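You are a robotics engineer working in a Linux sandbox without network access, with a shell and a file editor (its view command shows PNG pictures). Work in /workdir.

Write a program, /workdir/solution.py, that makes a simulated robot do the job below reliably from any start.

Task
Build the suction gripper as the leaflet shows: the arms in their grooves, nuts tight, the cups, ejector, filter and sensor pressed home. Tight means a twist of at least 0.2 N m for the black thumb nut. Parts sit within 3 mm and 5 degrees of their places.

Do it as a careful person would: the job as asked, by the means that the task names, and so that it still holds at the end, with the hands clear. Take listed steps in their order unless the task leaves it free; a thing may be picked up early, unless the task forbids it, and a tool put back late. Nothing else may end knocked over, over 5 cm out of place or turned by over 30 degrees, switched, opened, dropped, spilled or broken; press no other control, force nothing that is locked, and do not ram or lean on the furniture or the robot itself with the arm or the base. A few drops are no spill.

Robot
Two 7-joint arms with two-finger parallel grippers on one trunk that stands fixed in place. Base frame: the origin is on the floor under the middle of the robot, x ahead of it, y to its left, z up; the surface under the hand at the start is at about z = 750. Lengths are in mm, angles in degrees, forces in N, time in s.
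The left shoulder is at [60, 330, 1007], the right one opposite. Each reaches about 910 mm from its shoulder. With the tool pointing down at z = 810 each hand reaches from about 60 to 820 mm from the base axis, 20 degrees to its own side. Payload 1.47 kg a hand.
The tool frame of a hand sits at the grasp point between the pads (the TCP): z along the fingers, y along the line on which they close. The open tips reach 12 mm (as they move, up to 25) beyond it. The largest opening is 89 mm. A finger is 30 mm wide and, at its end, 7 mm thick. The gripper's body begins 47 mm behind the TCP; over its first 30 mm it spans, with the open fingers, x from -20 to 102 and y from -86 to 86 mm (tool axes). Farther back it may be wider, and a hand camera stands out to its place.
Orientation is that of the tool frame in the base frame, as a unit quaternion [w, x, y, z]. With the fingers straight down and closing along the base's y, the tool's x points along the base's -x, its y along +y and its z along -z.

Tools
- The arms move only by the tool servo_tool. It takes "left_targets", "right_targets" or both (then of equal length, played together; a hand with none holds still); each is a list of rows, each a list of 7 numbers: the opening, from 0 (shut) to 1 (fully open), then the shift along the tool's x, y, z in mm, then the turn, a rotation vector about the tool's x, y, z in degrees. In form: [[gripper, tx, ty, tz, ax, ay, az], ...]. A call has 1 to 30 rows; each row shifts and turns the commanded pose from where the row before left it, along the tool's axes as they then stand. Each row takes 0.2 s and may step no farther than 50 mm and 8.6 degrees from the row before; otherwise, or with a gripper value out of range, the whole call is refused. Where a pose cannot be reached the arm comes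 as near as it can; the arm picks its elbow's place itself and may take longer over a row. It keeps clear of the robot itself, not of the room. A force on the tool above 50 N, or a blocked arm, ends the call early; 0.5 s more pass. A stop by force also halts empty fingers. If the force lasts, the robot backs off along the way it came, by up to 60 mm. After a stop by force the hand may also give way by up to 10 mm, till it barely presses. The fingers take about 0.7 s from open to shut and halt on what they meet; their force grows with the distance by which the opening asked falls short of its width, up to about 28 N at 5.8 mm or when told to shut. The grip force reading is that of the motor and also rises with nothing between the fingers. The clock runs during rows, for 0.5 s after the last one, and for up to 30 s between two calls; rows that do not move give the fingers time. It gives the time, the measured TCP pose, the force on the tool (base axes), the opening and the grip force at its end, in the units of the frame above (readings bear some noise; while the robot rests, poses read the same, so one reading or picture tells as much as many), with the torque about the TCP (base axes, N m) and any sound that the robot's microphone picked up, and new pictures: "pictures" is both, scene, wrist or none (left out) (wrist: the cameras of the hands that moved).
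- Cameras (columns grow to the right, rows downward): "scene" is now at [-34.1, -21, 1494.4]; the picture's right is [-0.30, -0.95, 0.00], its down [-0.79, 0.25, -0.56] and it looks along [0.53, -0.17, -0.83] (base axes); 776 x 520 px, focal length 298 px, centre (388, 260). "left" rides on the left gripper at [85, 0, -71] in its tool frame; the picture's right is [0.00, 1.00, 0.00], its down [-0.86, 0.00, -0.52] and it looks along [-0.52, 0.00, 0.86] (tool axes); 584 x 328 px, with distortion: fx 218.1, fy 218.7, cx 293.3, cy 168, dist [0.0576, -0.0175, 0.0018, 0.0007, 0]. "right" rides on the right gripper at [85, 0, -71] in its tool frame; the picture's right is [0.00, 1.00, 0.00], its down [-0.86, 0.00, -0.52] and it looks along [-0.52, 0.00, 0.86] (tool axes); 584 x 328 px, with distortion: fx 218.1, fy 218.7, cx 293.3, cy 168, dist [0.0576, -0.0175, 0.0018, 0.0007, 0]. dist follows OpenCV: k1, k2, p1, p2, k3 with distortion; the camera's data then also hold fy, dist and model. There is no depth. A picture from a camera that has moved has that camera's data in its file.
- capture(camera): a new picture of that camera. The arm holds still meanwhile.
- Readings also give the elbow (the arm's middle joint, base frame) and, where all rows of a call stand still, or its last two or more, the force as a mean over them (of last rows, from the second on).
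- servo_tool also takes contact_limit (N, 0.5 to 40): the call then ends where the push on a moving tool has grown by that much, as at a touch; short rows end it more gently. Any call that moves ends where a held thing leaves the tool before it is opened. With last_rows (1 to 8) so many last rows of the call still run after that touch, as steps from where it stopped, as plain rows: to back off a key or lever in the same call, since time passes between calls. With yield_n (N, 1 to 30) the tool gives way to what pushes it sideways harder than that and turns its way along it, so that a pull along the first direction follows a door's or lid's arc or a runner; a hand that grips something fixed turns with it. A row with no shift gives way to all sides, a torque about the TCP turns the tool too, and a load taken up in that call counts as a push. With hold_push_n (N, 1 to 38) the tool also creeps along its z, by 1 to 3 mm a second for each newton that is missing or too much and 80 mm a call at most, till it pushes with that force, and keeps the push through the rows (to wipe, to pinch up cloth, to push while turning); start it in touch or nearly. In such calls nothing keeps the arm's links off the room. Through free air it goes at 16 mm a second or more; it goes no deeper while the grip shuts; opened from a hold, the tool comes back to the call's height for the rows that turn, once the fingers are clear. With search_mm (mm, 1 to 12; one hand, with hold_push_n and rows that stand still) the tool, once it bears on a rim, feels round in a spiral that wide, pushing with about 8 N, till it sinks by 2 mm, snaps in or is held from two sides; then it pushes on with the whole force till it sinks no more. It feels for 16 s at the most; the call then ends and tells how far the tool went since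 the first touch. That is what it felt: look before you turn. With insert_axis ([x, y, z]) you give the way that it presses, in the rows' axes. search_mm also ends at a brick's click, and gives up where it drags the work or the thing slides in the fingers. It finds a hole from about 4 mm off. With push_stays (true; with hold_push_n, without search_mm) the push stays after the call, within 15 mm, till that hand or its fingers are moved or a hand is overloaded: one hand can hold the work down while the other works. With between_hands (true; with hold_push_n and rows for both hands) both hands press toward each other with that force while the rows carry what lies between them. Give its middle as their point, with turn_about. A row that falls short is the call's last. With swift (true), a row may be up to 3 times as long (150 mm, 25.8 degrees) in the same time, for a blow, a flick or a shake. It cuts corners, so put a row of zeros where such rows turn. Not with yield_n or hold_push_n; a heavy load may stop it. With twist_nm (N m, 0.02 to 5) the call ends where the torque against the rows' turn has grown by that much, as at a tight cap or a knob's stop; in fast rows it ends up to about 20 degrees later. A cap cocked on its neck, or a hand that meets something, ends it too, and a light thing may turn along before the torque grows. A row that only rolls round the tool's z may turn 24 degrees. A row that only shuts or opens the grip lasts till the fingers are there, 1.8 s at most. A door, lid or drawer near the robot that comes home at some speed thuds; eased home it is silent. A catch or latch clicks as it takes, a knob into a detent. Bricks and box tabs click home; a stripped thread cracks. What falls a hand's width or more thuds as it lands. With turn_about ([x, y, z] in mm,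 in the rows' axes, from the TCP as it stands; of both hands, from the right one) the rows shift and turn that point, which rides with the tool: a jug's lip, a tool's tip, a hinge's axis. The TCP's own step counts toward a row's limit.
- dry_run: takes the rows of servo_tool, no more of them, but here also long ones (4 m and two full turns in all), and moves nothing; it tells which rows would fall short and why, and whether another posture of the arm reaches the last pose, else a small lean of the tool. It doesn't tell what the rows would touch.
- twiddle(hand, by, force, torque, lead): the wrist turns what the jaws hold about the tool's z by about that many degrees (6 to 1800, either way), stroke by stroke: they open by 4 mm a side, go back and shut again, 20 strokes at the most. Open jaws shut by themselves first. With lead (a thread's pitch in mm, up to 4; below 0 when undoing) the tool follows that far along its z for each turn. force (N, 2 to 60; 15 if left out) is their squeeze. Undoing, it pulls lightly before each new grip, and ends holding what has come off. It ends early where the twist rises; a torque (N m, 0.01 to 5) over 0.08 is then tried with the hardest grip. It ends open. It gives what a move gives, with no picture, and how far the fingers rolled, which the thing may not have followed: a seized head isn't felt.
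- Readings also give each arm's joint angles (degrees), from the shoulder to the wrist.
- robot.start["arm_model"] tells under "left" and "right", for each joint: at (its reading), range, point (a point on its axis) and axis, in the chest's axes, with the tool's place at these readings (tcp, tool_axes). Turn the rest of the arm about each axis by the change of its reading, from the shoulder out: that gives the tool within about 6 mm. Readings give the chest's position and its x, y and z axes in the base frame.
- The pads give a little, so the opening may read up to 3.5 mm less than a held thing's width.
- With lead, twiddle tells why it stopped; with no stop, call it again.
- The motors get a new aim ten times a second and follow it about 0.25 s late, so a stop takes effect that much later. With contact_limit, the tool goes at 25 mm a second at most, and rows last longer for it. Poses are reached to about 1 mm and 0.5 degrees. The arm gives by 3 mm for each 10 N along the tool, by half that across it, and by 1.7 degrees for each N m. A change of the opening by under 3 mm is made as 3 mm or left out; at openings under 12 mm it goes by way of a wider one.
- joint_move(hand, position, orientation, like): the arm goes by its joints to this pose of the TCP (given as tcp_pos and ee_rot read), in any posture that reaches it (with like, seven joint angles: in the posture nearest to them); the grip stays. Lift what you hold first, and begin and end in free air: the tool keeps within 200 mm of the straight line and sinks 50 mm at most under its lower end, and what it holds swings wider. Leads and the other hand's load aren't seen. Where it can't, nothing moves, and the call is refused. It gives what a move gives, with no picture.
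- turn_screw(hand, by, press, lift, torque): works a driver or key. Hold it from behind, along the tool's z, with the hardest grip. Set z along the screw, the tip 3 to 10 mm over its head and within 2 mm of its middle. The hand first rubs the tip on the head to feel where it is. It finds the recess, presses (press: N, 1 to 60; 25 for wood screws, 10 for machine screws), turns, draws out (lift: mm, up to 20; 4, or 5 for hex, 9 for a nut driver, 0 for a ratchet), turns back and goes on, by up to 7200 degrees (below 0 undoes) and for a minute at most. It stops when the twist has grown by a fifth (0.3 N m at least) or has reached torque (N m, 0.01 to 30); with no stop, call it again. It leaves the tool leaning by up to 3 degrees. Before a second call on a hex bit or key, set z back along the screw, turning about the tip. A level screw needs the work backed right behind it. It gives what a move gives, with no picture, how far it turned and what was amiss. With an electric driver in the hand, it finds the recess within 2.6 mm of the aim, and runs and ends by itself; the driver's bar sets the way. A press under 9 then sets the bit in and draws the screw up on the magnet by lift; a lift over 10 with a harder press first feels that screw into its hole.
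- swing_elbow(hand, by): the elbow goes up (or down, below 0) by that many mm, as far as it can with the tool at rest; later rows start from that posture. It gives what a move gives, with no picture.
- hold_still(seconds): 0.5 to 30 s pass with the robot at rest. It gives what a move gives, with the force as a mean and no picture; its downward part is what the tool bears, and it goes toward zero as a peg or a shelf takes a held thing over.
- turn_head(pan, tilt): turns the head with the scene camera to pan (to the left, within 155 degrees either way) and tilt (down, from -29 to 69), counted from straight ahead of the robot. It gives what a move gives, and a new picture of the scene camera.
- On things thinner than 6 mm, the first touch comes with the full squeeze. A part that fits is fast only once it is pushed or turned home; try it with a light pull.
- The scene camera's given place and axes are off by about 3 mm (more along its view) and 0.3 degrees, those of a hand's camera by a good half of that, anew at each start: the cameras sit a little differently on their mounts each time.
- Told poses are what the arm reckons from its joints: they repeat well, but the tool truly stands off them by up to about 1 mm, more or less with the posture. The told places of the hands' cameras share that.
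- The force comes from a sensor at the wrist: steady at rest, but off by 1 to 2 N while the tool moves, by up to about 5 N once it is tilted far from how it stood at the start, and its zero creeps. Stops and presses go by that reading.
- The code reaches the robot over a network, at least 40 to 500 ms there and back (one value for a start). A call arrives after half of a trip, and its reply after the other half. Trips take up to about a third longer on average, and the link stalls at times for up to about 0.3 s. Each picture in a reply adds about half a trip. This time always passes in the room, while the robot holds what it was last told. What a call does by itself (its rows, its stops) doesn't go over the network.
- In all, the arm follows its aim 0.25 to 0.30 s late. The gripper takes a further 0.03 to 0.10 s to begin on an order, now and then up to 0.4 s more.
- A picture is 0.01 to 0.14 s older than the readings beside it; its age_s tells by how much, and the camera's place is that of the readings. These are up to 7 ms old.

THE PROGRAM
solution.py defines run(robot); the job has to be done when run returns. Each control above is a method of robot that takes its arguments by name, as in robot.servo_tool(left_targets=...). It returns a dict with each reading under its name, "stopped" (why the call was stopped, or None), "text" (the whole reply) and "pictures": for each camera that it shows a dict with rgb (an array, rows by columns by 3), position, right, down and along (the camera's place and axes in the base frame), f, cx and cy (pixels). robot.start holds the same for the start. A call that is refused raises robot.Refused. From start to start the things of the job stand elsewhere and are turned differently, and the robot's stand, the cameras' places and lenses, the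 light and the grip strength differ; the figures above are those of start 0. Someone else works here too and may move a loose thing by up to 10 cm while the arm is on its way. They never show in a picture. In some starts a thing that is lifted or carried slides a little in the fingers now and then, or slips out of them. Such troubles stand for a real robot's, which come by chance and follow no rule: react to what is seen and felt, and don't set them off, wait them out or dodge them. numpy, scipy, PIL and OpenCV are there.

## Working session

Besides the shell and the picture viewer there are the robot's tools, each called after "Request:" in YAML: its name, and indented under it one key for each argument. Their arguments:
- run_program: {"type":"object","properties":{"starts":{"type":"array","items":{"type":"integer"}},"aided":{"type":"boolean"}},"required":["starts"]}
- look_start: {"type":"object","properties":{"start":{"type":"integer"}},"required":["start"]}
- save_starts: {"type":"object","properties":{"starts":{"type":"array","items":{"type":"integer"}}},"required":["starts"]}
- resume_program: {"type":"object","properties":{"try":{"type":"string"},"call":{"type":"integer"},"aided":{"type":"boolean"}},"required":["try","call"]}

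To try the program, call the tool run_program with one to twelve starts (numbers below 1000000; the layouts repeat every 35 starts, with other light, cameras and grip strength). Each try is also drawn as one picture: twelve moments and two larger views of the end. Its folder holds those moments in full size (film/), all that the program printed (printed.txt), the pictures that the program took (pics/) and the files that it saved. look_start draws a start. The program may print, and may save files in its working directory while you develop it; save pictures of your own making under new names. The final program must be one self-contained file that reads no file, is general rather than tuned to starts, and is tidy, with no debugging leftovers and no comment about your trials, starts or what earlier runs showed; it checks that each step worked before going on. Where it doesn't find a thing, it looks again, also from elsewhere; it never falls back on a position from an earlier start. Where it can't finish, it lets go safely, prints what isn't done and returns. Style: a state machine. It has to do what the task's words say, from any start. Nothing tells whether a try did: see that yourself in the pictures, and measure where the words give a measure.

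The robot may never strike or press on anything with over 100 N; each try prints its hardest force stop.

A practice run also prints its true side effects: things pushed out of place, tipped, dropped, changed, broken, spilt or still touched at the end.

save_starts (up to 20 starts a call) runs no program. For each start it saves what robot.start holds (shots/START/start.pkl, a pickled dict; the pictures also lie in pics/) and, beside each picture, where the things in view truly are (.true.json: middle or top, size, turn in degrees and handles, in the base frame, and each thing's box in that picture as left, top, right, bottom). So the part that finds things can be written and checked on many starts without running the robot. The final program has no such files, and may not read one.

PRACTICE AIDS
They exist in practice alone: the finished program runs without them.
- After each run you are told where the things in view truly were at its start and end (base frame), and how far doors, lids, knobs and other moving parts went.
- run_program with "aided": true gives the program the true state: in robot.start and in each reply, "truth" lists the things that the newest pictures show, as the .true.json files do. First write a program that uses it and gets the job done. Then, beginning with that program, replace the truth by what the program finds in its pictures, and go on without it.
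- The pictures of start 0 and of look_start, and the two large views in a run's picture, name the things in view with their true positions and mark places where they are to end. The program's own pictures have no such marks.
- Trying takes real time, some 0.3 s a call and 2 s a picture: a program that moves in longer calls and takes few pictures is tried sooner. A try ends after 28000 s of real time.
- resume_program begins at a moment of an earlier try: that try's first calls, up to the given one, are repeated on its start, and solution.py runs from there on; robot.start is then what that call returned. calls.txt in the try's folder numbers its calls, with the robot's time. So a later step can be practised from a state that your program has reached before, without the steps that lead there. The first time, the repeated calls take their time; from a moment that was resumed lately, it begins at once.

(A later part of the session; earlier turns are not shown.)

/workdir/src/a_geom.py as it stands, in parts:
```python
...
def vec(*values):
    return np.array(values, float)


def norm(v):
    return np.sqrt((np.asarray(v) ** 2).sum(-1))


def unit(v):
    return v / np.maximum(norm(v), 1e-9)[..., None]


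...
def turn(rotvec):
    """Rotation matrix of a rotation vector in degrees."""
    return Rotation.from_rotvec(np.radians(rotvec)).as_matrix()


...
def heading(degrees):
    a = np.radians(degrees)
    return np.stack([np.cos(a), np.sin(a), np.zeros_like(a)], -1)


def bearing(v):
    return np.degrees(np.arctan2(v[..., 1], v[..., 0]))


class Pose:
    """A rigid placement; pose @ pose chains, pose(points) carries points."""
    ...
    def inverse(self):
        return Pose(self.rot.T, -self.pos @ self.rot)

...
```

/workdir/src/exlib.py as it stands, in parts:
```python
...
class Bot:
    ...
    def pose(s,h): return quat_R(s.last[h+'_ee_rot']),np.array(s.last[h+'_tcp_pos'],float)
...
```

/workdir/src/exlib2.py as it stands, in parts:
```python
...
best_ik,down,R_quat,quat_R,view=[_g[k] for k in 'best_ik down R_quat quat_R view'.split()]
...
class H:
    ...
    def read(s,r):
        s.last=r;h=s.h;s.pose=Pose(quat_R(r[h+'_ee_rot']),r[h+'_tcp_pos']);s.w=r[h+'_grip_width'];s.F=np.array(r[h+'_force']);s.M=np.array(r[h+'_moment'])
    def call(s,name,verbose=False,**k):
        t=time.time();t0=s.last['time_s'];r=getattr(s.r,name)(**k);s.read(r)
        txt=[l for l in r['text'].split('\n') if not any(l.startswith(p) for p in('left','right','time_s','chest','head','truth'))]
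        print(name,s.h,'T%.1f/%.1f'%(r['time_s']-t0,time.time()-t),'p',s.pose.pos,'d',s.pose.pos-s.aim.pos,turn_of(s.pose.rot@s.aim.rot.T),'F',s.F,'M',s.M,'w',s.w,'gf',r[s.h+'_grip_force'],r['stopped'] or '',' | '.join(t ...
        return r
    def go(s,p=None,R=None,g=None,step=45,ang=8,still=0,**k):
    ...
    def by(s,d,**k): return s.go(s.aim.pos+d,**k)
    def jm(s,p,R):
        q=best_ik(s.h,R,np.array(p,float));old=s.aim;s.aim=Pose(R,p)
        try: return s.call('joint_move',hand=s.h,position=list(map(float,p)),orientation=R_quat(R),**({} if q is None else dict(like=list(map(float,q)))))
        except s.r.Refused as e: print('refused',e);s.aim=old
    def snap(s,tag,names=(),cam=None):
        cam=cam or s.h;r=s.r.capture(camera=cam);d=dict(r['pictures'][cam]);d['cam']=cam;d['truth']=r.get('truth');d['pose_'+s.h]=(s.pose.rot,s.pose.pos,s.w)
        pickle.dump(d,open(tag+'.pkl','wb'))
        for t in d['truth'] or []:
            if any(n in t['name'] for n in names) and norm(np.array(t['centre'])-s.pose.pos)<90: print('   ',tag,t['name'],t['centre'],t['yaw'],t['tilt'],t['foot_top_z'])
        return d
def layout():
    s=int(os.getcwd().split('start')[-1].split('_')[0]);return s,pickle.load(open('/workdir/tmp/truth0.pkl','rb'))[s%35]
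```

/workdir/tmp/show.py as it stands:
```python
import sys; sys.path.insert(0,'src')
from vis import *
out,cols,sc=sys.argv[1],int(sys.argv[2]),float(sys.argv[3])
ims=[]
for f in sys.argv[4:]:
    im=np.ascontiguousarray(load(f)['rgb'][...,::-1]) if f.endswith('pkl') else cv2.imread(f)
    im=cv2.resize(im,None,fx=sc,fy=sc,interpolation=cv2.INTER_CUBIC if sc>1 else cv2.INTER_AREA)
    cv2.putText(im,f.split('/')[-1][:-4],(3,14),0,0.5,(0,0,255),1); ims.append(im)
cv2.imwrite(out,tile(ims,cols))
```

```bash
cd /workdir; sed -i 's/(1,2)//' tmp/show.py; grep -v "^$" runs/008_start26/printed.txt | sed -n 10,84p | sed 's/stopped in row/SIR/; s/; the commanded.*//' | cut -c1-260
```

```text
servo_tool left T1.5/1.7 p [640.1  41.6 915.1] d [ 0.1 -0.4  0.6] [-0.23 -0.11 -0.11] F [0.1 0.  0.2] M [-0.01  0.02  0.  ] w 40.2 gf 0.0  
servo_tool left T2.0/2.9 p [504.4 235.5 918.2] d [-0.6  0.5  0.2] [-0.34 -0.11 -0.11] F [ 0.1 -0.1 -0.1] M [0.02 0.02 0.01] w 44.4 gf 0.0  
servo_tool left T5.9/6.1 p [505.5 234.7 791.1] d [ 0.5 -0.3  0.1] [-0.23  0.   -0.11] F [-0.1  0.1 -0.2] M [-0.02 -0.01  0.  ] w 44.4 gf 0.1  
servo_tool left T1.2/1.8 p [505.4 234.8 791.2] d [ 0.4 -0.2  0.2] [-0.23  0.   -0.11] F [-0.1  0.2  0. ] M [-0.03 -0.02  0.  ] w 26.2 gf 27.6  
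servo_tool left T1.5/2.4 p [504.3 235.  917.9] d [-0.7  0.  -0.1] [-0.23  0.11 -0.11] F [-0.3  0.4 -0.6] M [-0.06 -0.03 -0.01] w 26.2 gf 27.9  
servo_tool left T2.8/4.1 p [640.2  41.5 919.2] d [ 0.2 -0.5  1.2] [ 0.11 -0.11  0.  ] F [-0.4  0.2 -0.1] M [-0.03 -0.06  0.  ] w 26.2 gf 27.7  
servo_tool left T1.9/3.4 p [639.8  42.  889.1] d [-0.2  0.   1.1] [ 0.11 -0.11 -0.11] F [ 0.   0.2 -0.3] M [-0.03  0.    0.  ] w 26.2 gf 28.0  
["left joints allow a turn about the tool's z of: [220.0, -160.0]"]
servo_tool left T1.0/1.8 p [639.6  42.  889. ] d [-0.4  0.   1. ] [ 0.11 -0.11 -4.81] F [-0.1 -0.2 -0.3] M [0.03 0.   0.  ] w 26.2 gf 28.1  
dj -1.0
servo_tool left T2.3/3.9 p [639.9  41.5 888.6] d [-0.1 -0.5  0.6] [ -0.    -0.44 136.21] F [-0.1  0.   0. ] M [-0.01  0.    0.  ] w 26.2 gf 27.8  
[39.6, 40.9, -19.4, 73.8, 13.2, 67.5, 155.7]
servo_tool left T1.0/2.4 p [640.4  42.  887.4] d [ 0.4  0.  -0.6] [-0.47  0.06 -0.11] F [ 0.  -0.1 -0.2] M [0.01 0.01 0.  ] w 26.2 gf 28.2  
servo_tool left T1.6/3.6 p [640.3  42.4 882.8] d [ 0.3  0.4 11.8] [-0.51 -0.04 -0.11] F [-3.8  2.3 -0.3] M [0.33 0.32 0.01] w 25.9 gf 28.0 SIR 1 (left hand): the force on the tool changed by as much as was asked
nut bottom 91.79999999999995
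servo_tool left T17.8/60.0 p [639.5  43.1 876.9] d [-0.8  0.7 -5.9] [-0.98 -0.59 -0.15] F [ 3.4 -3.4  7.8] M [-0.21  0.12  0.01] w 25.5 gf 28.0  
servo_tool left T3.6/12.8 p [639.4  42.7 875.2] d [-0.1 -0.4 -1.7] [-0.49  0.64 31.3 ] F [ 4.5 -4.9  7.4] M [-0.05  0.07  0.02] w 25.5 gf 27.8  
[-0.2, 45.4, 39.5, 76.5, -28.7, 67.0, -151.4] nut bottom 84.20000000000005
servo_tool left T5.4/9.6 p [636.4  46.  867.6] d [-3.1  2.9 -9.3] [0.72 0.57 0.25] F [-1.8 -0.4  0. ] M [-0.01  0.01  0.02] w 27.6 gf 27.9  
servo_tool left T4.1/12.6 p [631.6  44.9 866.8] d [ -7.9   1.8 -10.1] [ 0.75  1.51 30.72] F [-13.    1.8   4.8] M [0.09 0.15 0.02] w 27.3 gf 27.8  
[0.3, 45.2, 38.6, 77.5, -28.2, 67.1, -151.8] nut bottom 75.79999999999995
servo_tool left T5.4/7.7 p [635.1  44.8 866.4] d [ -4.4   1.7 -10.5] [0.53 1.02 0.25] F [-3.3 -1.3  0.7] M [0.01 0.01 0.02] w 25.9 gf 27.5  
servo_tool left T3.6/12.8 p [635.   43.9 865.6] d [ -4.5   0.8 -11.3] [ 0.62  1.19 30.95] F [-3.7 -2.8  2.3] M [0.09 0.21 0.03] w 25.5 gf 28.3  
[0.8, 45.5, 38.0, 76.9, -28.1, 66.9, -151.8] nut bottom 74.60000000000002
servo_tool left T5.5/9.2 p [635.8  44.3 864.7] d [ -3.7   1.2 -12.2] [0.47 0.55 0.1 ] F [-2.3 -1.9 -0.1] M [-0.01  0.01 -0.01] w 26.9 gf 28.2  
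servo_tool left T3.7/13.2 p [636.9  43.8 863.7] d [ -2.6   0.7 -13.2] [ 0.47  1.13 30.95] F [ 1.4 -5.1 -0.2] M [ 0.09 -0.02  0.05] w 25.5 gf 27.8  
[1.0, 45.7, 37.6, 76.8, -28.1, 66.5, -151.9] nut bottom 72.70000000000005
servo_tool left T5.4/13.0 p [635.4  44.4 863.5] d [ -4.1   1.3 -13.4] [0.47 0.55 0.1 ] F [-2.8 -1.9  1.1] M [0.02 0.02 0.  ] w 27.3 gf 27.9  
servo_tool left T4.1/14.4 p [636.1  43.7 863.6] d [ -3.4   0.6 -13.3] [ 0.36  1.17 30.94] F [ 1.3 -5.   1.6] M [0.18 0.18 0.03] w 25.5 gf 28.6  
[0.9, 45.6, 37.7, 77.1, -27.9, 66.4, -152.0] nut bottom 72.60000000000002
servo_tool left T5.4/12.8 p [635.6  44.2 863.6] d [ -3.9   1.1 -13.3] [0.66 0.72 0.25] F [-3.1 -1.   3.7] M [ 0.08 -0.07  0.  ] w 27.3 gf 28.0  
    fast black thumb nut [636.0, 44.0, 850.0] 166.0 0 [841.0, 860.0]
twiddle left T39.9/91.9 p [635.6  43.2 863.8] d [ -3.9   0.1 -13.1] [  0.02   2.09 114.25] F [ 0.1  0.1 -0.3] M [-0.02  0.02  0.01] w 40.2 gf 0.1 the twist at the wrist rose to the torque asked for fingers rolled: 625.0 | strokes: 5 | stopped: the twist at the
servo_tool left T1.1/1.7 p [635.6  43.2 863.8] d [0. 0. 0.] [0. 0. 0.] F [-0.1  0.3 -0.4] M [-0.04 -0.01  0.01] w 44.4 gf 0.1  
servo_tool left T1.2/1.5 p [634.6  42.6 923.6] d [-1.  -0.6 -0.2] [0. 0. 0.] F [-0.2 -0.1 -1. ] M [ 0.   -0.02  0.01] w 44.4 gf 0.1  
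    nutend black thumb nut [636.0, 44.0, 848.0] -111.0 0 [839.0, 858.0]
joint_move left T5.2/6.3 p [ 299.3  349.6 1049.9] d [-0.7 -0.4 -0.1] [ 0.1  -0.06 -0.  ] F [ 0.  -0.1 -0.5] M [0.   0.01 0.01] w 44.4 gf 0.1  
joint_move right T157.9/3.9 p [ 664.4 -290.5  946.5] d [0.4 0.5 0. ] [-0.11  0.11 -0.11] F [-0.2 -0.1  0. ] M [0.02 0.   0.02] w 88.9 gf 0.0  
servo_tool right T1.5/1.9 p [ 664.7 -291.5  946.2] d [ 0.7 -0.5 -0.3] [ 0.    0.23 -0.11] F [0.1 0.1 0.1] M [-0.02  0.    0.02] w 52.8 gf 0.1  
servo_tool right T6.8/7.5 p [ 663.9 -291.4  796. ] d [-0.1 -0.4 -0.5] [-0.11  0.23 -0.11] F [ 0.3  0.  -0.3] M [0.   0.05 0.02] w 52.8 gf 0.0  
servo_tool right T1.4/2.9 p [ 663.9 -291.3  797. ] d [-0.1 -0.3  0.5] [ 0.    0.23 -0.11] F [0.  0.2 0.8] M [-0.01 -0.01  0.02] w 19.9 gf 28.4  
servo_tool right T1.7/3.7 p [ 663.5 -291.4  935.9] d [-0.5 -0.4 -0.6] [ 0.    0.34 -0.11] F [ 0.2  0.1 -0.7] M [-0.02  0.02  0.03] w 19.9 gf 27.9  
    b1held blue bellows cup [664.0, -291.0, 914.0] -50.0 1 [898.0, 930.0]
  expect bottom [ 664. -291.  898.]
servo_tool right T2.8/4.1 p [562.2  41.3 933.1] d [ 0.2 -0.7 -0.4] [-0.11  0.11 -0.23] F [ 0.2 -0.3  0. ] M [0.02 0.01 0.03] w 19.9 gf 27.9  
    b1over blue bellows cup [562.0, 42.0, 912.0] -51.0 5 [894.0, 930.0]
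servo_tool right T2.8/5.9 p [561.5  41.4 906.6] d [-0.5 -0.6 33.1] [ 0.    0.23 -0.11] F [0.5 0.  0.3] M [-0.01  0.04  0.02] w 29.0 gf 27.9 SIR 2 (right hand): the force on the tool changed by as much as was asked
  bottom-top [-0.5 -0.6 -1.9]
    b1touch blue bellows cup [562.0, 42.0, 886.0] -51.0 6 [868.0, 904.0]
servo_tool right T2.6/6.2 p [561.7  42.5 904.1] d [ 0.2  1.1 -2.5] [ 0.11 -0.11 -0.  ] F [-0.3  0.5  3.9] M [0.03 0.01 0.02] w 29.0 gf 27.7  
  bottom-top 6 [-0.3  0.5 -4.4]
    b1f6 blue bellows cup [561.0, 43.0, 883.0] -51.0 9 [864.0, 902.0]
servo_tool right T2.7/7.1 p [563.2  42.4 901.8] d [ 1.5 -0.1 -2.3] [ 0.11 -0.46 -0.  ] F [-0.6 -1.4 11.2] M [-0.06  0.02  0.02] w 29.0 gf 27.7  
  bottom-top 12 [ 1.2  0.4 -6.7]
    b1f12 blue bellows cup [562.0, 43.0, 881.0] -52.0 13 [861.0, 901.0]
servo_tool right T2.7/6.7 p [565.7  42.1 900.5] d [ 2.5 -0.3 -1.3] [ 0.11 -0.34 -0.11] F [ 0.2 -2.7 18. ] M [-0.11  0.01  0.03] w 29.0 gf 27.9  
  bottom-top 18 [ 3.7  0.1 -8. ]
    b1f18 blue bellows cup [563.0, 43.0, 881.0] -52.0 18 [859.0, 902.0]
servo_tool right T2.7/7.0 p [570.2  42.  898.4] d [ 4.5 -0.1 -2.1] [ 0.46 -0.69 -0.11] F [ 6.4 -1.5 22.8] M [-0.03  0.01  0.04] w 29.0 gf 27.9  
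  bottom-top 25 [  8.2   0.  -10.1]
    b1f25 blue bellows cup [565.0, 43.0, 880.0] -55.0 27 [856.0, 904.0]
servo_tool right T2.6/6.6 p [575.3  41.5 890.3] d [ 5.1 -0.5 -8.1] [ 0.35 -0.46 -0.34] F [12.5 -0.5 24.9] M [ 0.   -0.04  0.02] w 29.0 gf 27.5  
  bottom-top 32 [ 13.3  -0.5 -18.2]
    b1f32 blue bellows cup [566.0, 42.0, 876.0] -65.0 51 [849.0, 902.0]
servo_tool right T3.0/6.2 p [578.1  39.9 889.6] d [ 2.8 -1.6 -0.7] [ 0.   -0.34 -0.35] F [ 0.  -0.1 -0.1] M [ 0.   -0.01  0.03] w 53.5 gf 0.1  
servo_tool right T1.4/2.0 p [563.6  43.4 935.5] d [-11.7   1.9 -24.8] [-1.15  1.72  0.69] F [-0.3 -0.1 -0.1] M [ 0.01 -0.04  0.02] w 53.5 gf 0.0  
    b1end blue bellows cup [568.0, 42.0, 880.0] -65.0 48 [853.0, 906.0]
joint_move right T3.5/4.2 p [ 624.4 -408.9  944.6] d [ 0.13 -0.36  0.4 ] [-0.06 -0.12  0.04] F [-0.1 -0.6  0.5] M [0.07 0.01 0.06] w 53.5 gf 0.1  
servo_tool right T1.0/1.5 p [ 624.6 -408.4  944.5] d [0.33 0.14 0.3 ] [-0.11 -0.13  0.26] F [-0.1 -0.5  0.4] M [0.06 0.   0.05] w 53.5 gf 0.0  
servo_tool right T6.8/7.6 p [ 624.2 -409.4  793.8] d [-0.07 -0.86 -0.4 ] [-0.11 -0.13  0.26] F [-0.4 -0.6  0.7] M [0.07 0.   0.05] w 53.5 gf 0.1  
servo_tool right T1.5/3.6 p [ 624.3 -408.6  794.8] d [ 0.03 -0.06  0.6 ] [-0.06 -0.12  0.04] F [-0.6 -0.3  1.3] M [ 0.11 -0.02  0.07] w 20.3 gf 27.9  
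servo_tool right T1.6/3.3 p [ 623.4 -408.9  933.7] d [-0.87 -0.36 -0.5 ] [-0.05 -0.   -0.06] F [ 0.1 -0.6  0.2] M [0.08 0.03 0.08] w 20.3 gf 27.9  
    b2held blue bellows cup [634.0, -405.0, 913.0] -32.0 0 [897.0, 929.0]
  expect bottom [ 634. -405.  898.]
servo_tool right T4.3/7.6 p [708.4  38.1 931.6] d [ 0.13 -0.36  0.4 ] [-0.06 -0.12  0.04] F [-0.1 -0.6  0.6] M [0.07 0.04 0.06] w 20.3 gf 27.9  
```

```bash
cd /workdir; grep -v "^$" runs/008_start61/printed.txt | sed -n 18,82p | sed 's/stopped in row/SIR/; s/; the commanded.*//' | cut -c1-260;  python tmp/show.py tmp/g.png 3 1 runs/008_start26/{b1held,b1touch,b1f32,b2held,b2touch,b2f32}.pkl runs/008_start61/{o1held,o1touch,o1f32,o1end,o2held,o2touch}.pkl
```

```text
servo_tool left T2.2/3.9 p [640.1 -69.5 887.6] d [ 0.1  0.5 -0.4] [-0.23  0.   -4.7 ] F [ 0.2  0.2 -0.5] M [-0.03  0.04  0.  ] w 26.5 gf 28.1  
dj -1.0
servo_tool left T2.4/4.6 p [640.  -70.3 888.2] d [ 0.  -0.3  0.2] [  0.14  -0.   128.82] F [0.3 0.3 0.1] M [-0.05  0.06 -0.01] w 26.5 gf 28.1  
[39.6, 60.0, -14.0, 39.2, 12.3, 81.9, 159.5]
servo_tool left T1.3/2.8 p [640.5 -70.1 887.6] d [ 0.5 -0.1 -0.4] [-0.05  0.15 -0.26] F [0.5 0.2 0. ] M [-0.04  0.08 -0.01] w 26.5 gf 28.2  
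servo_tool left T2.0/5.1 p [640.3 -70.3 877.4] d [ 0.3 -0.3  6.4] [-0.05 -0.1  -0.15] F [-1.3  1.3 -0.2] M [ 0.01 -0.06  0.03] w 26.0 gf 28.1 SIR 1 (left hand): the force on the tool changed by as much as was asked
nut bottom 86.39999999999998
servo_tool left T3.9/14.1 p [640.3 -70.2 876.6] d [ 0.   0.1 -0.8] [-0.31 -0.11 31.41] F [ 0.1 -0.4  2. ] M [-0.01  0.04  0.  ] w 26.0 gf 28.1  
[22.7, 61.5, 31.3, 42.4, -27.4, 81.0, -156.5] nut bottom 85.60000000000002
servo_tool left T5.3/9.4 p [640.1 -70.  876.4] d [-0.2  0.3 -1. ] [-0.16  0.2   0.26] F [1.  0.1 0.1] M [0.04 0.03 0.03] w 27.3 gf 28.4  
servo_tool left T3.8/13.3 p [639.6 -70.1 875.5] d [-0.7  0.2 -1.9] [ 0.1  -0.05 31.05] F [1.3 0.6 2.5] M [-0.05  0.08  0.02] w 27.3 gf 27.8  
[23.5, 61.5, 29.8, 41.9, -26.3, 81.1, -157.2] nut bottom 84.5
servo_tool left T5.5/8.5 p [639.7 -69.4 874.5] d [-0.6  0.9 -2.9] [-0.16  0.2   0.15] F [ 0.5 -0.2 -0.2] M [0.   0.12 0.01] w 27.6 gf 28.3  
servo_tool left T3.9/10.7 p [639.7 -69.9 873.7] d [-0.6  0.4 -3.7] [-0.    0.26 30.83] F [-4.   0.7  1. ] M [-0.04  0.01  0.03] w 27.6 gf 27.9  
[23.5, 61.6, 29.4, 42.0, -25.7, 80.9, -157.7] nut bottom 82.70000000000005
servo_tool left T5.2/7.1 p [640.  -69.7 873.6] d [-0.3  0.6 -3.8] [-0.21  0.1   0.26] F [ 0.6 -0.2  0.3] M [-0.09  0.11  0.02] w 26.5 gf 27.9  
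servo_tool left T3.9/12.3 p [639.6 -69.9 872.7] d [-0.7  0.4 -4.7] [-0.05  0.15 31.17] F [0.1 0.1 2.7] M [-0.09  0.03  0.02] w 26.0 gf 27.8  
[22.8, 61.7, 31.0, 42.5, -27.2, 80.8, -156.8] nut bottom 81.70000000000005
servo_tool left T5.5/8.8 p [640.  -69.6 871.4] d [-0.3  0.7 -6. ] [-0.1  -0.21  0.15] F [-0.4  0.9  0.2] M [-0.12  0.02  0.02] w 27.3 gf 28.1  
servo_tool left T4.0/14.0 p [639.7 -69.9 870.3] d [-0.6  0.4 -7.1] [-0.05  0.15 31.17] F [0.5 0.3 0.3] M [-0.1   0.09 -0.02] w 27.3 gf 28.1  
[23.0, 61.5, 30.1, 42.9, -26.4, 80.3, -157.0] nut bottom 79.29999999999995
servo_tool left T5.2/7.6 p [639.7 -69.7 870.5] d [-0.6  0.6 -6.9] [-0.1  -0.21  0.31] F [ 0.2  0.4 -0.1] M [-0.06  0.1   0.02] w 27.6 gf 27.9  
    fast black thumb nut [640.0, -70.0, 850.0] 58.0 0 [840.0, 859.0]
servo_tool left T2.6/4.3 p [639.7 -69.7 870.6] d [0.  0.  0.1] [ 0.   -0.   -0.05] F [0.2 0.3 0.2] M [-0.04  0.03 -0.01] w 44.5 gf 0.0  
servo_tool left T2.0/2.1 p [638.6 -68.5 930. ] d [-1.1  1.2 -0.5] [ 0.05  0.1  -0.15] F [0.5 0.7 0.2] M [-0.1   0.08 -0.02] w 44.5 gf 0.1  
    nutend black thumb nut [640.0, -70.0, 850.0] 58.0 0 [840.0, 859.0]
joint_move left T4.4/4.6 p [ 299.7  350.5 1049.7] d [-0.3  0.5 -0.3] [-0.36  0.07  0.25] F [0.7 0.8 0.1] M [-0.12  0.11 -0.01] w 44.5 gf 0.0  
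joint_move right T109.0/4.4 p [ 584.2 -310.2  944.5] d [ 0.2 -0.2  0. ] [-0.23  0.    0.  ] F [-0.2  0.3 -0.3] M [-0.07 -0.03  0.  ] w 88.9 gf 0.0  
servo_tool right T1.7/1.4 p [ 584.3 -310.3  944.4] d [ 0.3 -0.3 -0.1] [-0.23  0.    0.  ] F [ 0.1  0.4 -0.2] M [-0.07  0.01  0.  ] w 52.8 gf 0.0  
servo_tool right T7.1/6.6 p [ 583.3 -309.9  794.2] d [-0.7  0.1 -0.3] [-0.23  0.    0.  ] F [-0.3  0.4 -0.4] M [-0.07 -0.06  0.  ] w 52.8 gf 0.0  
servo_tool right T1.7/3.9 p [ 584.  -309.9  795.6] d [0.  0.1 1.1] [-0.23 -0.11  0.  ] F [-1.2  0.6  2.6] M [-0.07 -0.05 -0.01] w 23.7 gf 28.2  
servo_tool right T2.0/4.6 p [ 583.4 -310.6  934.3] d [-0.6 -0.6 -0.2] [-0.11  0.    0.  ] F [-0.3  0.3 -0.3] M [-0.05 -0.05 -0.01] w 23.7 gf 28.4  
    o1held orange flat cup [583.0, -310.0, 909.0] -1.0 0 [896.0, 922.0]
  expect bottom [ 584. -310.  898.]
servo_tool right T3.1/4.3 p [590.7 -70.1 930.9] d [ 0.7 -0.1 -0.6] [-0.23  0.   -0.11] F [ 0.  -0.4  0. ] M [ 0.05 -0.03 -0.01] w 23.7 gf 27.3  
    o1over orange flat cup [590.0, -70.0, 906.0] -1.0 0 [893.0, 918.0]
servo_tool right T3.4/7.0 p [590.6 -69.4 904.3] d [ 0.6  0.6 32.8] [-0.11  0.    0.  ] F [-0.3  0.4  0.4] M [-0.06 -0.04 -0.01] w 34.8 gf 28.0 SIR 2 (right hand): the force on the tool changed by as much as was asked
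  bottom-top [ 0.6  0.6 -2.2]
    o1touch orange flat cup [590.0, -69.0, 880.0] -1.0 1 [868.0, 893.0]
servo_tool right T3.3/7.2 p [589.5 -69.3 902.8] d [-1.1  0.1 -1.5] [0. 0. 0.] F [-2.7 -0.5  5.7] M [-0.1   0.08  0.  ] w 34.8 gf 27.8  
  bottom-top 6 [-0.5  0.7 -3.7]
    o1f6 orange flat cup [589.0, -69.0, 878.0] -1.0 1 [865.0, 891.0]
servo_tool right T3.5/8.0 p [589.9 -69.2 899.7] d [ 0.4  0.1 -3.1] [ 0.11 -0.23  0.11] F [-4.8 -1.2 11.7] M [-0.07  0.15  0.  ] w 34.8 gf 27.6  
  bottom-top 12 [-0.1  0.8 -6.8]
    o1f12 orange flat cup [589.0, -69.0, 875.0] -1.0 1 [863.0, 888.0]
servo_tool right T3.4/7.2 p [590.  -68.7 896.5] d [ 0.1  0.5 -3.2] [ 0.   -0.11 -0.11] F [-8.  -2.7 18.2] M [-0.11  0.15 -0.02] w 34.8 gf 27.3  heard: snap
  bottom-top 18 [  0.    1.3 -10. ]
    o1f18 orange flat cup [589.0, -69.0, 872.0] -1.0 2 [859.0, 885.0]
servo_tool right T3.4/7.7 p [590.5 -68.6 896.3] d [ 0.5  0.1 -0.2] [ 0.   -0.34  0.  ] F [-10.1  -4.6  25. ] M [-0.15  0.15  0.  ] w 34.8 gf 27.9  
  bottom-top 25 [  0.5   1.4 -10.2]
    o1f25 orange flat cup [589.0, -69.0, 872.0] -1.0 3 [859.0, 885.0]
servo_tool right T3.3/7.5 p [591.7 -68.4 896.1] d [ 1.2  0.2 -0.2] [ 0.11 -0.34  0.  ] F [-12.3  -5.8  31.3] M [-0.2   0.15  0.01] w 34.8 gf 27.7  
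  bottom-top 32 [  1.7   1.6 -10.4]
    o1f32 orange flat cup [590.0, -69.0, 872.0] -1.0 5 [858.0, 887.0]
servo_tool right T3.3/6.5 p [592.8 -68.7 897.2] d [ 1.1 -0.3  1.1] [ 0.11 -0.11  0.12] F [-0.4  0.3  0.3] M [-0.06 -0.05  0.  ] w 53.3 gf 0.0  
servo_tool right T1.5/1.6 p [591.  -70.  943.8] d [ -0.7  -1.6 -22.3] [0.11 0.92 0.12] F [-0.3  0.2 -0.5] M [-0.04 -0.04  0.  ] w 53.3 gf 0.0  
    o1end orange flat cup [592.0, -69.0, 874.0] -1.0 5 [860.0, 888.0]
joint_move right T4.8/4.8 p [ 762.2 -460.6  934. ] d [-0.45 -0.6  -0.2 ] [ 0.05  0.04 -0.22] F [-0.3  0.3 -0.2] M [-0.06 -0.06 -0.03] w 53.3 gf 0.0  
servo_tool right T1.4/1.5 p [ 762.4 -460.2  934.4] d [-0.25 -0.2   0.2 ] [ 0.16  0.04 -0.2 ] F [-0.2  0.3 -0.4] M [-0.05 -0.05 -0.03] w 53.3 gf 0.1  
servo_tool right T7.1/8.1 p [ 762.8 -459.6  784.8] d [0.15 0.4  0.6 ] [ 0.05 -0.07 -0.22] F [0.3 0.6 1.2] M [-0.02 -0.02 -0.04] w 53.3 gf 0.3  
servo_tool right T2.3/7.1 p [ 762.9 -458.8  787.5] d [0.25 1.2  3.3 ] [ 0.2  -0.07  0.16] F [-2.2  2.9  5. ] M [ 0.03 -0.01  0.  ] w 24.4 gf 25.3  
servo_tool right T2.1/3.6 p [ 762.9 -459.8  924. ] d [ 0.25  0.2  -0.2 ] [0.   0.04 0.  ] F [0.2 0.9 0.1] M [-0.14  0.04 -0.06] w 24.4 gf 25.6  
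    o2held orange flat cup [774.0, -462.0, 900.0] -49.0 8 [884.0, 916.0]
  expect bottom [ 773. -460.  890.]
servo_tool right T4.5/7.6 p [680.4 -71.2 929.4] d [ 0.75 -1.2   0.2 ] [0.   0.04 0.  ] F [-0.5  0.6 -0.1] M [-0.09 -0.08 -0.05] w 24.4 gf 25.3  
```

View /workdir/tmp/g.png

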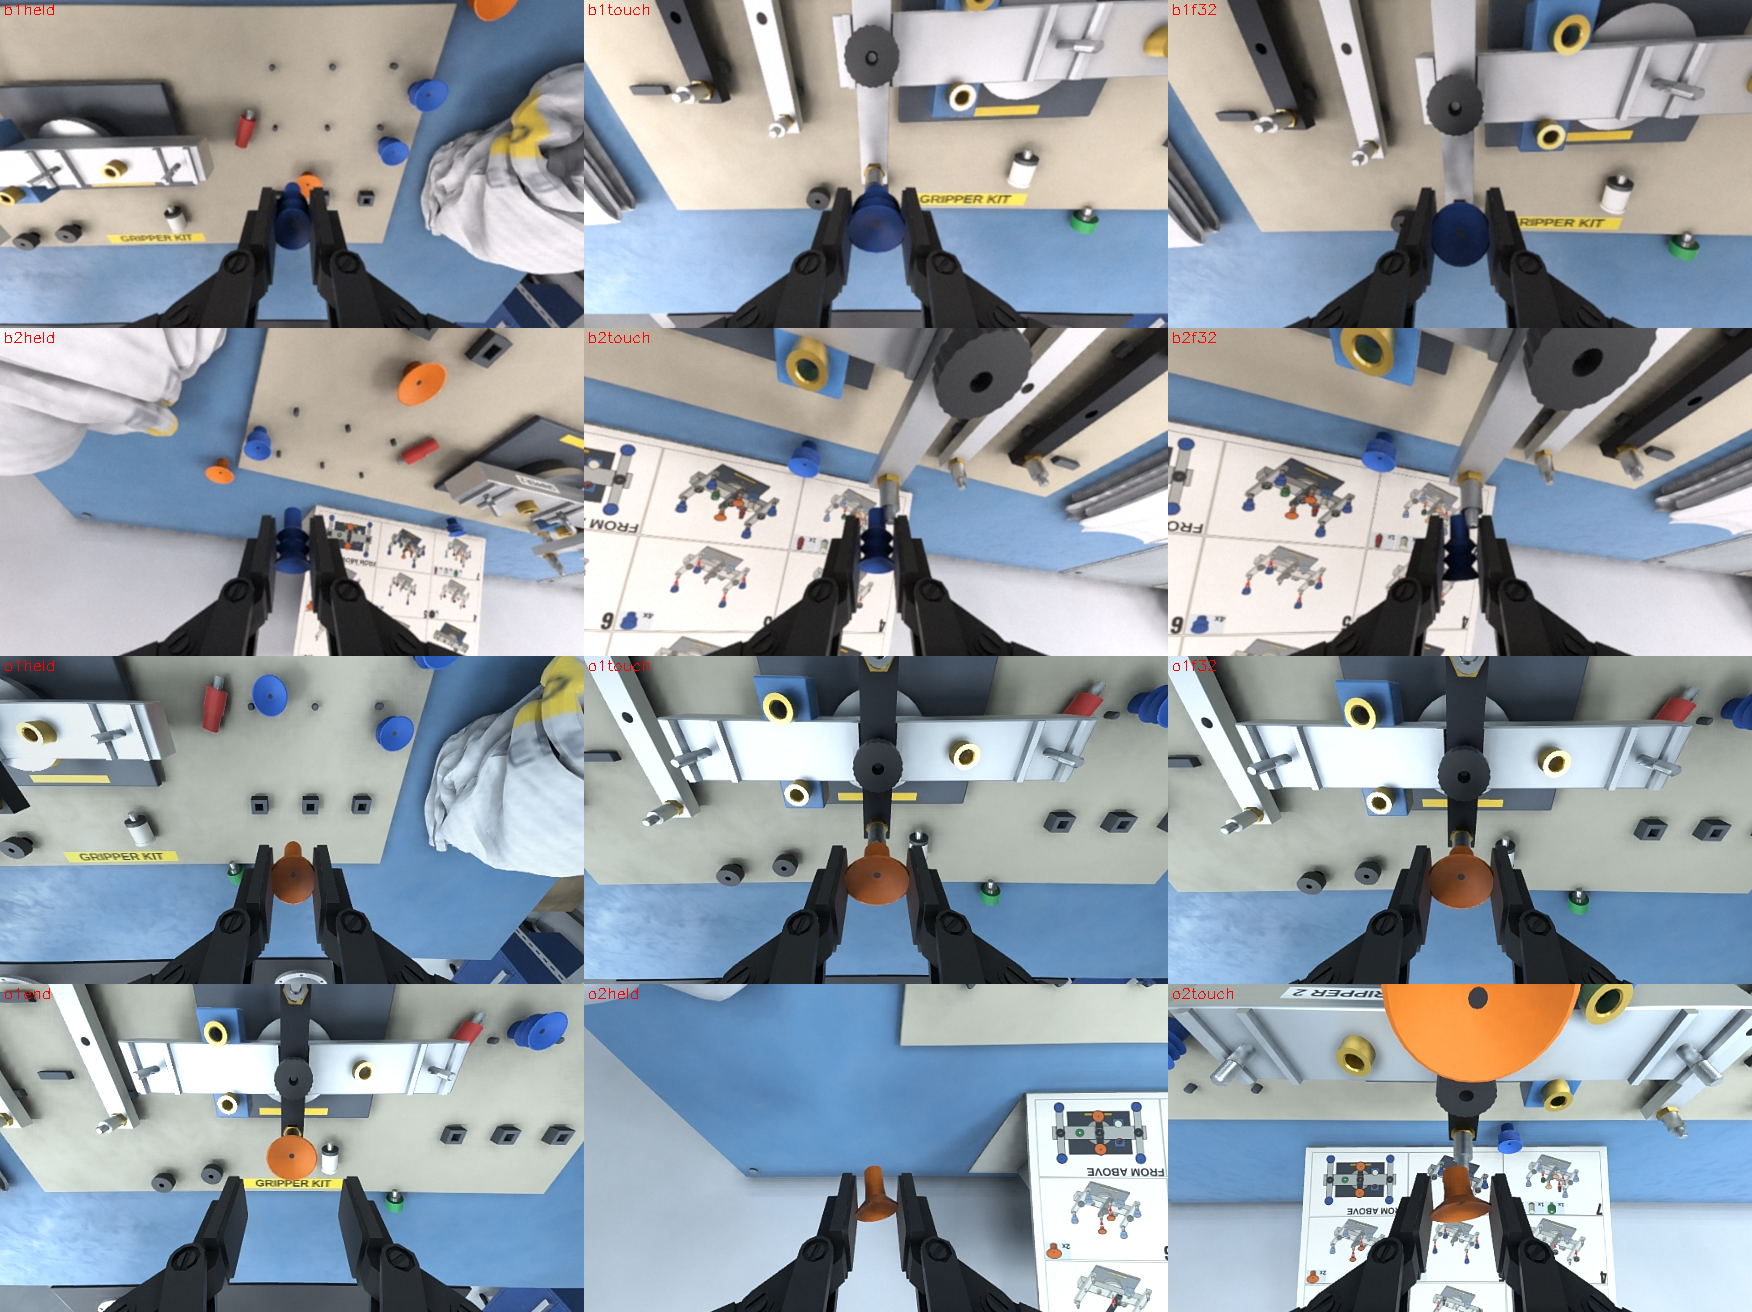

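```bash
cd /workdir
cat > tmp/ex6.py <<'E'
exec(open('/workdir/src/exlib2.py').read())
def arm(L,src,S):
    L.jm(src+[0,0,110],down(180));L.go(src+[0,0,30],g=.45);L.go(src+[0,0,9.5],contact_limit=5);L.go(g=0);L.by([0,0,110])
    z0=758+67+14+17.5;L.go(S+[0,0,z0-758+35]);L.by([0,0,-37],contact_limit=8)
    if L.pose.pos[2]-z0>5: L.go(still=3,hold_push_n=10,search_mm=5)
    L.go(g=.45);L.by([0,0,60])
def nut(L,N,S):
    L.go(N+[0,0,160],down(180),g=.5);L.go(N+[0,0,50]);L.go(N+[0,0,8+25],contact_limit=5);L.go(g=0);L.go(N+[0,0,160])
    L.go(S+[0,0,160]);L.go(S+[0,0,94+33+3]);L.go(S+[0,0,94+33-14],contact_limit=5,step=2);print('nut bottom',L.pose.pos[2]-33-758)
    if L.pose.pos[2]-33-758>88: L.go(still=3,hold_push_n=8,search_mm=4,verbose=True);print('nut bottom',L.pose.pos[2]-33-758)
    for i in range(3):
        if L.call('twiddle',hand=L.h,by=1800,lead=1,torque=.3,verbose=True)['stopped']: break
    L.aim=L.pose;L.go(g=.5);L.by([0,0,60]);L.snap('nutend',['nut'])
def seat(h,zero,tag,name,mode,top,R):
    "zero: tcp when part's bottom is at the mouth"
    st=lambda t:(print('  depth',t,h.pose.pos-zero),h.snap(tag+t,[name]))
    h.go(zero+[0,0,6]);st('over');h.by([0,0,-20],contact_limit=4,step=1);st('touch')
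    if h.pose.pos[2]-zero[2]>-1.2: h.go(still=3,hold_push_n=8,search_mm=3,verbose=True,insert_axis=list(map(float,R.T@-Z)));st('search')
    if mode=='A':
        h.by([0,0,-22],contact_limit=24,step=.75,verbose=True);st('push')
    elif mode=='C':
        p0=h.pose.pos.copy()
        for i in range(14):
            e=(p0-h.pose.pos)*[1,1,0]*.7+h.F*[1,1,0]*.1
            r=h.by(e+[0,0,-1.5],step=5)
            if 'snap' in r['text'] or h.F[2]>27: break
        st('push');h.go(h.pose.pos+[0,0,.5])
    else:
        h.by([0,0,-8],contact_limit=7,step=.75,verbose=True);st('push')
    h.go(g=.5);h.by([0,0,60]);st('free')
    g=.1 if 'cup' in tag else 0
    h.go(top+[0,0,25+15],down(bearing(-R[:,0]),0) if norm(top[:2]-[60,-330])<700 else R,g=g);h.by([0,0,-30],contact_limit=3,step=2);print('  press touch',h.pose.pos-top-[0,0,25]);h.by([0,0,-22],contact_limit=26,step=.75,verbose=True);print('  pressed',h.pose.pos-top-[0,0,25]);h.by([0,0,60],g=.5);st('end')
def cup(h,src,dst,tipz,tag,name,mode,al=0,az=180,g=0,H=32):
    R=down(az,al);tip=lambda p:p+[0,0,tipz]-R[:,2]*24.5
    h.jm(tip(src)+[0,0,150],R);h.go(tip(src)+[0,0,30],g=.5);h.go(tip(src),contact_limit=5);h.go(g=g);h.by([0,0,140]);h.snap(tag+'held',[name]);print('  expect bottom',src+[0,0,140])
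    h.go(tip(dst)+[0,0,25]);seat(h,tip(dst),tag,name,mode,dst+[0,0,H-9],R)
def lying(h,c,a,L,r,al,s):
    "tool leaning al from the part's axis; tips cross the axis s from the stem end"
    z=-np.cos(np.radians(al))*a-np.sin(np.radians(al))*Z;x=unit(Z-z*z[2]);R=np.c_[x,np.cross(z,x),z]
    low=16*np.cos(np.radians(al));tipc=c+a*(s-L/2);tipc[2]=max(c[2],c[2]-r+low+1);tipc+=a*(tipc[2]-c[2])*np.tan(np.radians(al))*-1
    T=Pose(R,tipc-25*z);h.jm(T.pos+[0,0,130],R);h.go(T.pos+[0,0,25],g=.45);h.go(T.pos,contact_limit=4);h.go(g=0);h.by([0,0,170])
    return Pose(np.c_[np.cross(np.cross(a,Z),a),np.cross(a,Z),a],c-a*L/2).inverse()@T
def upright(G,p,az):
    T=G;T=Pose(turn(Z*(az-bearing(G.rot[:,2]))),p)@G;return T
def run(robot):
    s,A=layout();L=H(robot,'left');Rr=H(robot,'right');B=vec(640,-70,758)
    Rr.jm([300,-350,1050],down(60));v=(s-26)//35
    if v in(0,1):
        arm(L,vec(655,126,788),B+[0,-0,0]) if 0 else arm(L,vec(655,250,788),B+[0,112,0]);nut(L,vec(505,235,758),B+[0,112,0]);L.jm([300,350,1050],down(-60))
        cup(Rr,vec(664,-291,758),B+[-78,112,112],14,'cup1','blue','AB'[v],g=[0,.27][v])
        cup(Rr,vec(634,-405,758),B+[78,112,112],14,'cup2','blue','CB'[v],al=25,az=20,g=[.27,0][v])
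    elif v in(2,3):
        arm(L,vec(655,188,788),B);nut(L,vec(505,235,758),B);L.jm([300,350,1050],down(-60))
        cup(Rr,vec(584,-310,758),B+[-50,0,112],12,'cup1','orange','AB'[v-2],H=25,g=[0,.33][v-2])
        cup(Rr,vec(773,-460,750),B+[50,0,112],14,'cup2','orange','CB'[v-2],al=15,az=0,H=25,g=.33)
    else:
        L.jm([300,350,1050],down(-60));h=Rr
        for name,c,a,Ln,r,port in(('filter',vec(521,-120,769),heading(184.),43,11,[-26,56,77.4]),('sensor',vec(441,-225,762),heading(192.),34,12,[0,-56,77.4])):
            G=lying(h,c,a,Ln,r,[45,35][v-4],22);h.snap(name+'held',[name])
            if v==4:
                S=B+[-90,-200,12];T=upright(G,S,0);h.go(T.pos+[0,0,110],T.rot);h.go(T.pos+[0,0,8]);h.snap(name+'sockover',[name]);print(S);h.by([0,0,-22],contact_limit=4,step=1.5);print('  depth',h.pose.pos-T.pos)
                if h.pose.pos[2]-T.pos[2]>-5: h.go(still=3,hold_push_n=8,search_mm=4,verbose=True,insert_axis=list(map(float,T.rot.T@-Z)));print('  depth',h.pose.pos-T.pos)
                h.go(g=.45);h.by([0,0,70]);d=h.snap(name+'sock',[name]);R=down(180)
                h.go(S+[0,0,120],R);h.go(S+[0,0,3+25],contact_limit=4);h.go(g=0);h.by([0,0,140]);h.snap(name+'held2',[name]);zero=B+port+[0,0,13+25];h.go(zero+[0,0,40])
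            else:
                T=upright(G,B+port,0);R=T.rot;zero=T.pos;h.go(zero+[-60,0,70],R);h.go(zero+[0,0,50])
            seat(h,zero,name,name,'A',B+port+[0,0,Ln-10],R)
E
cp tmp/ex6.py solution.py
```

```text
(no output)
```

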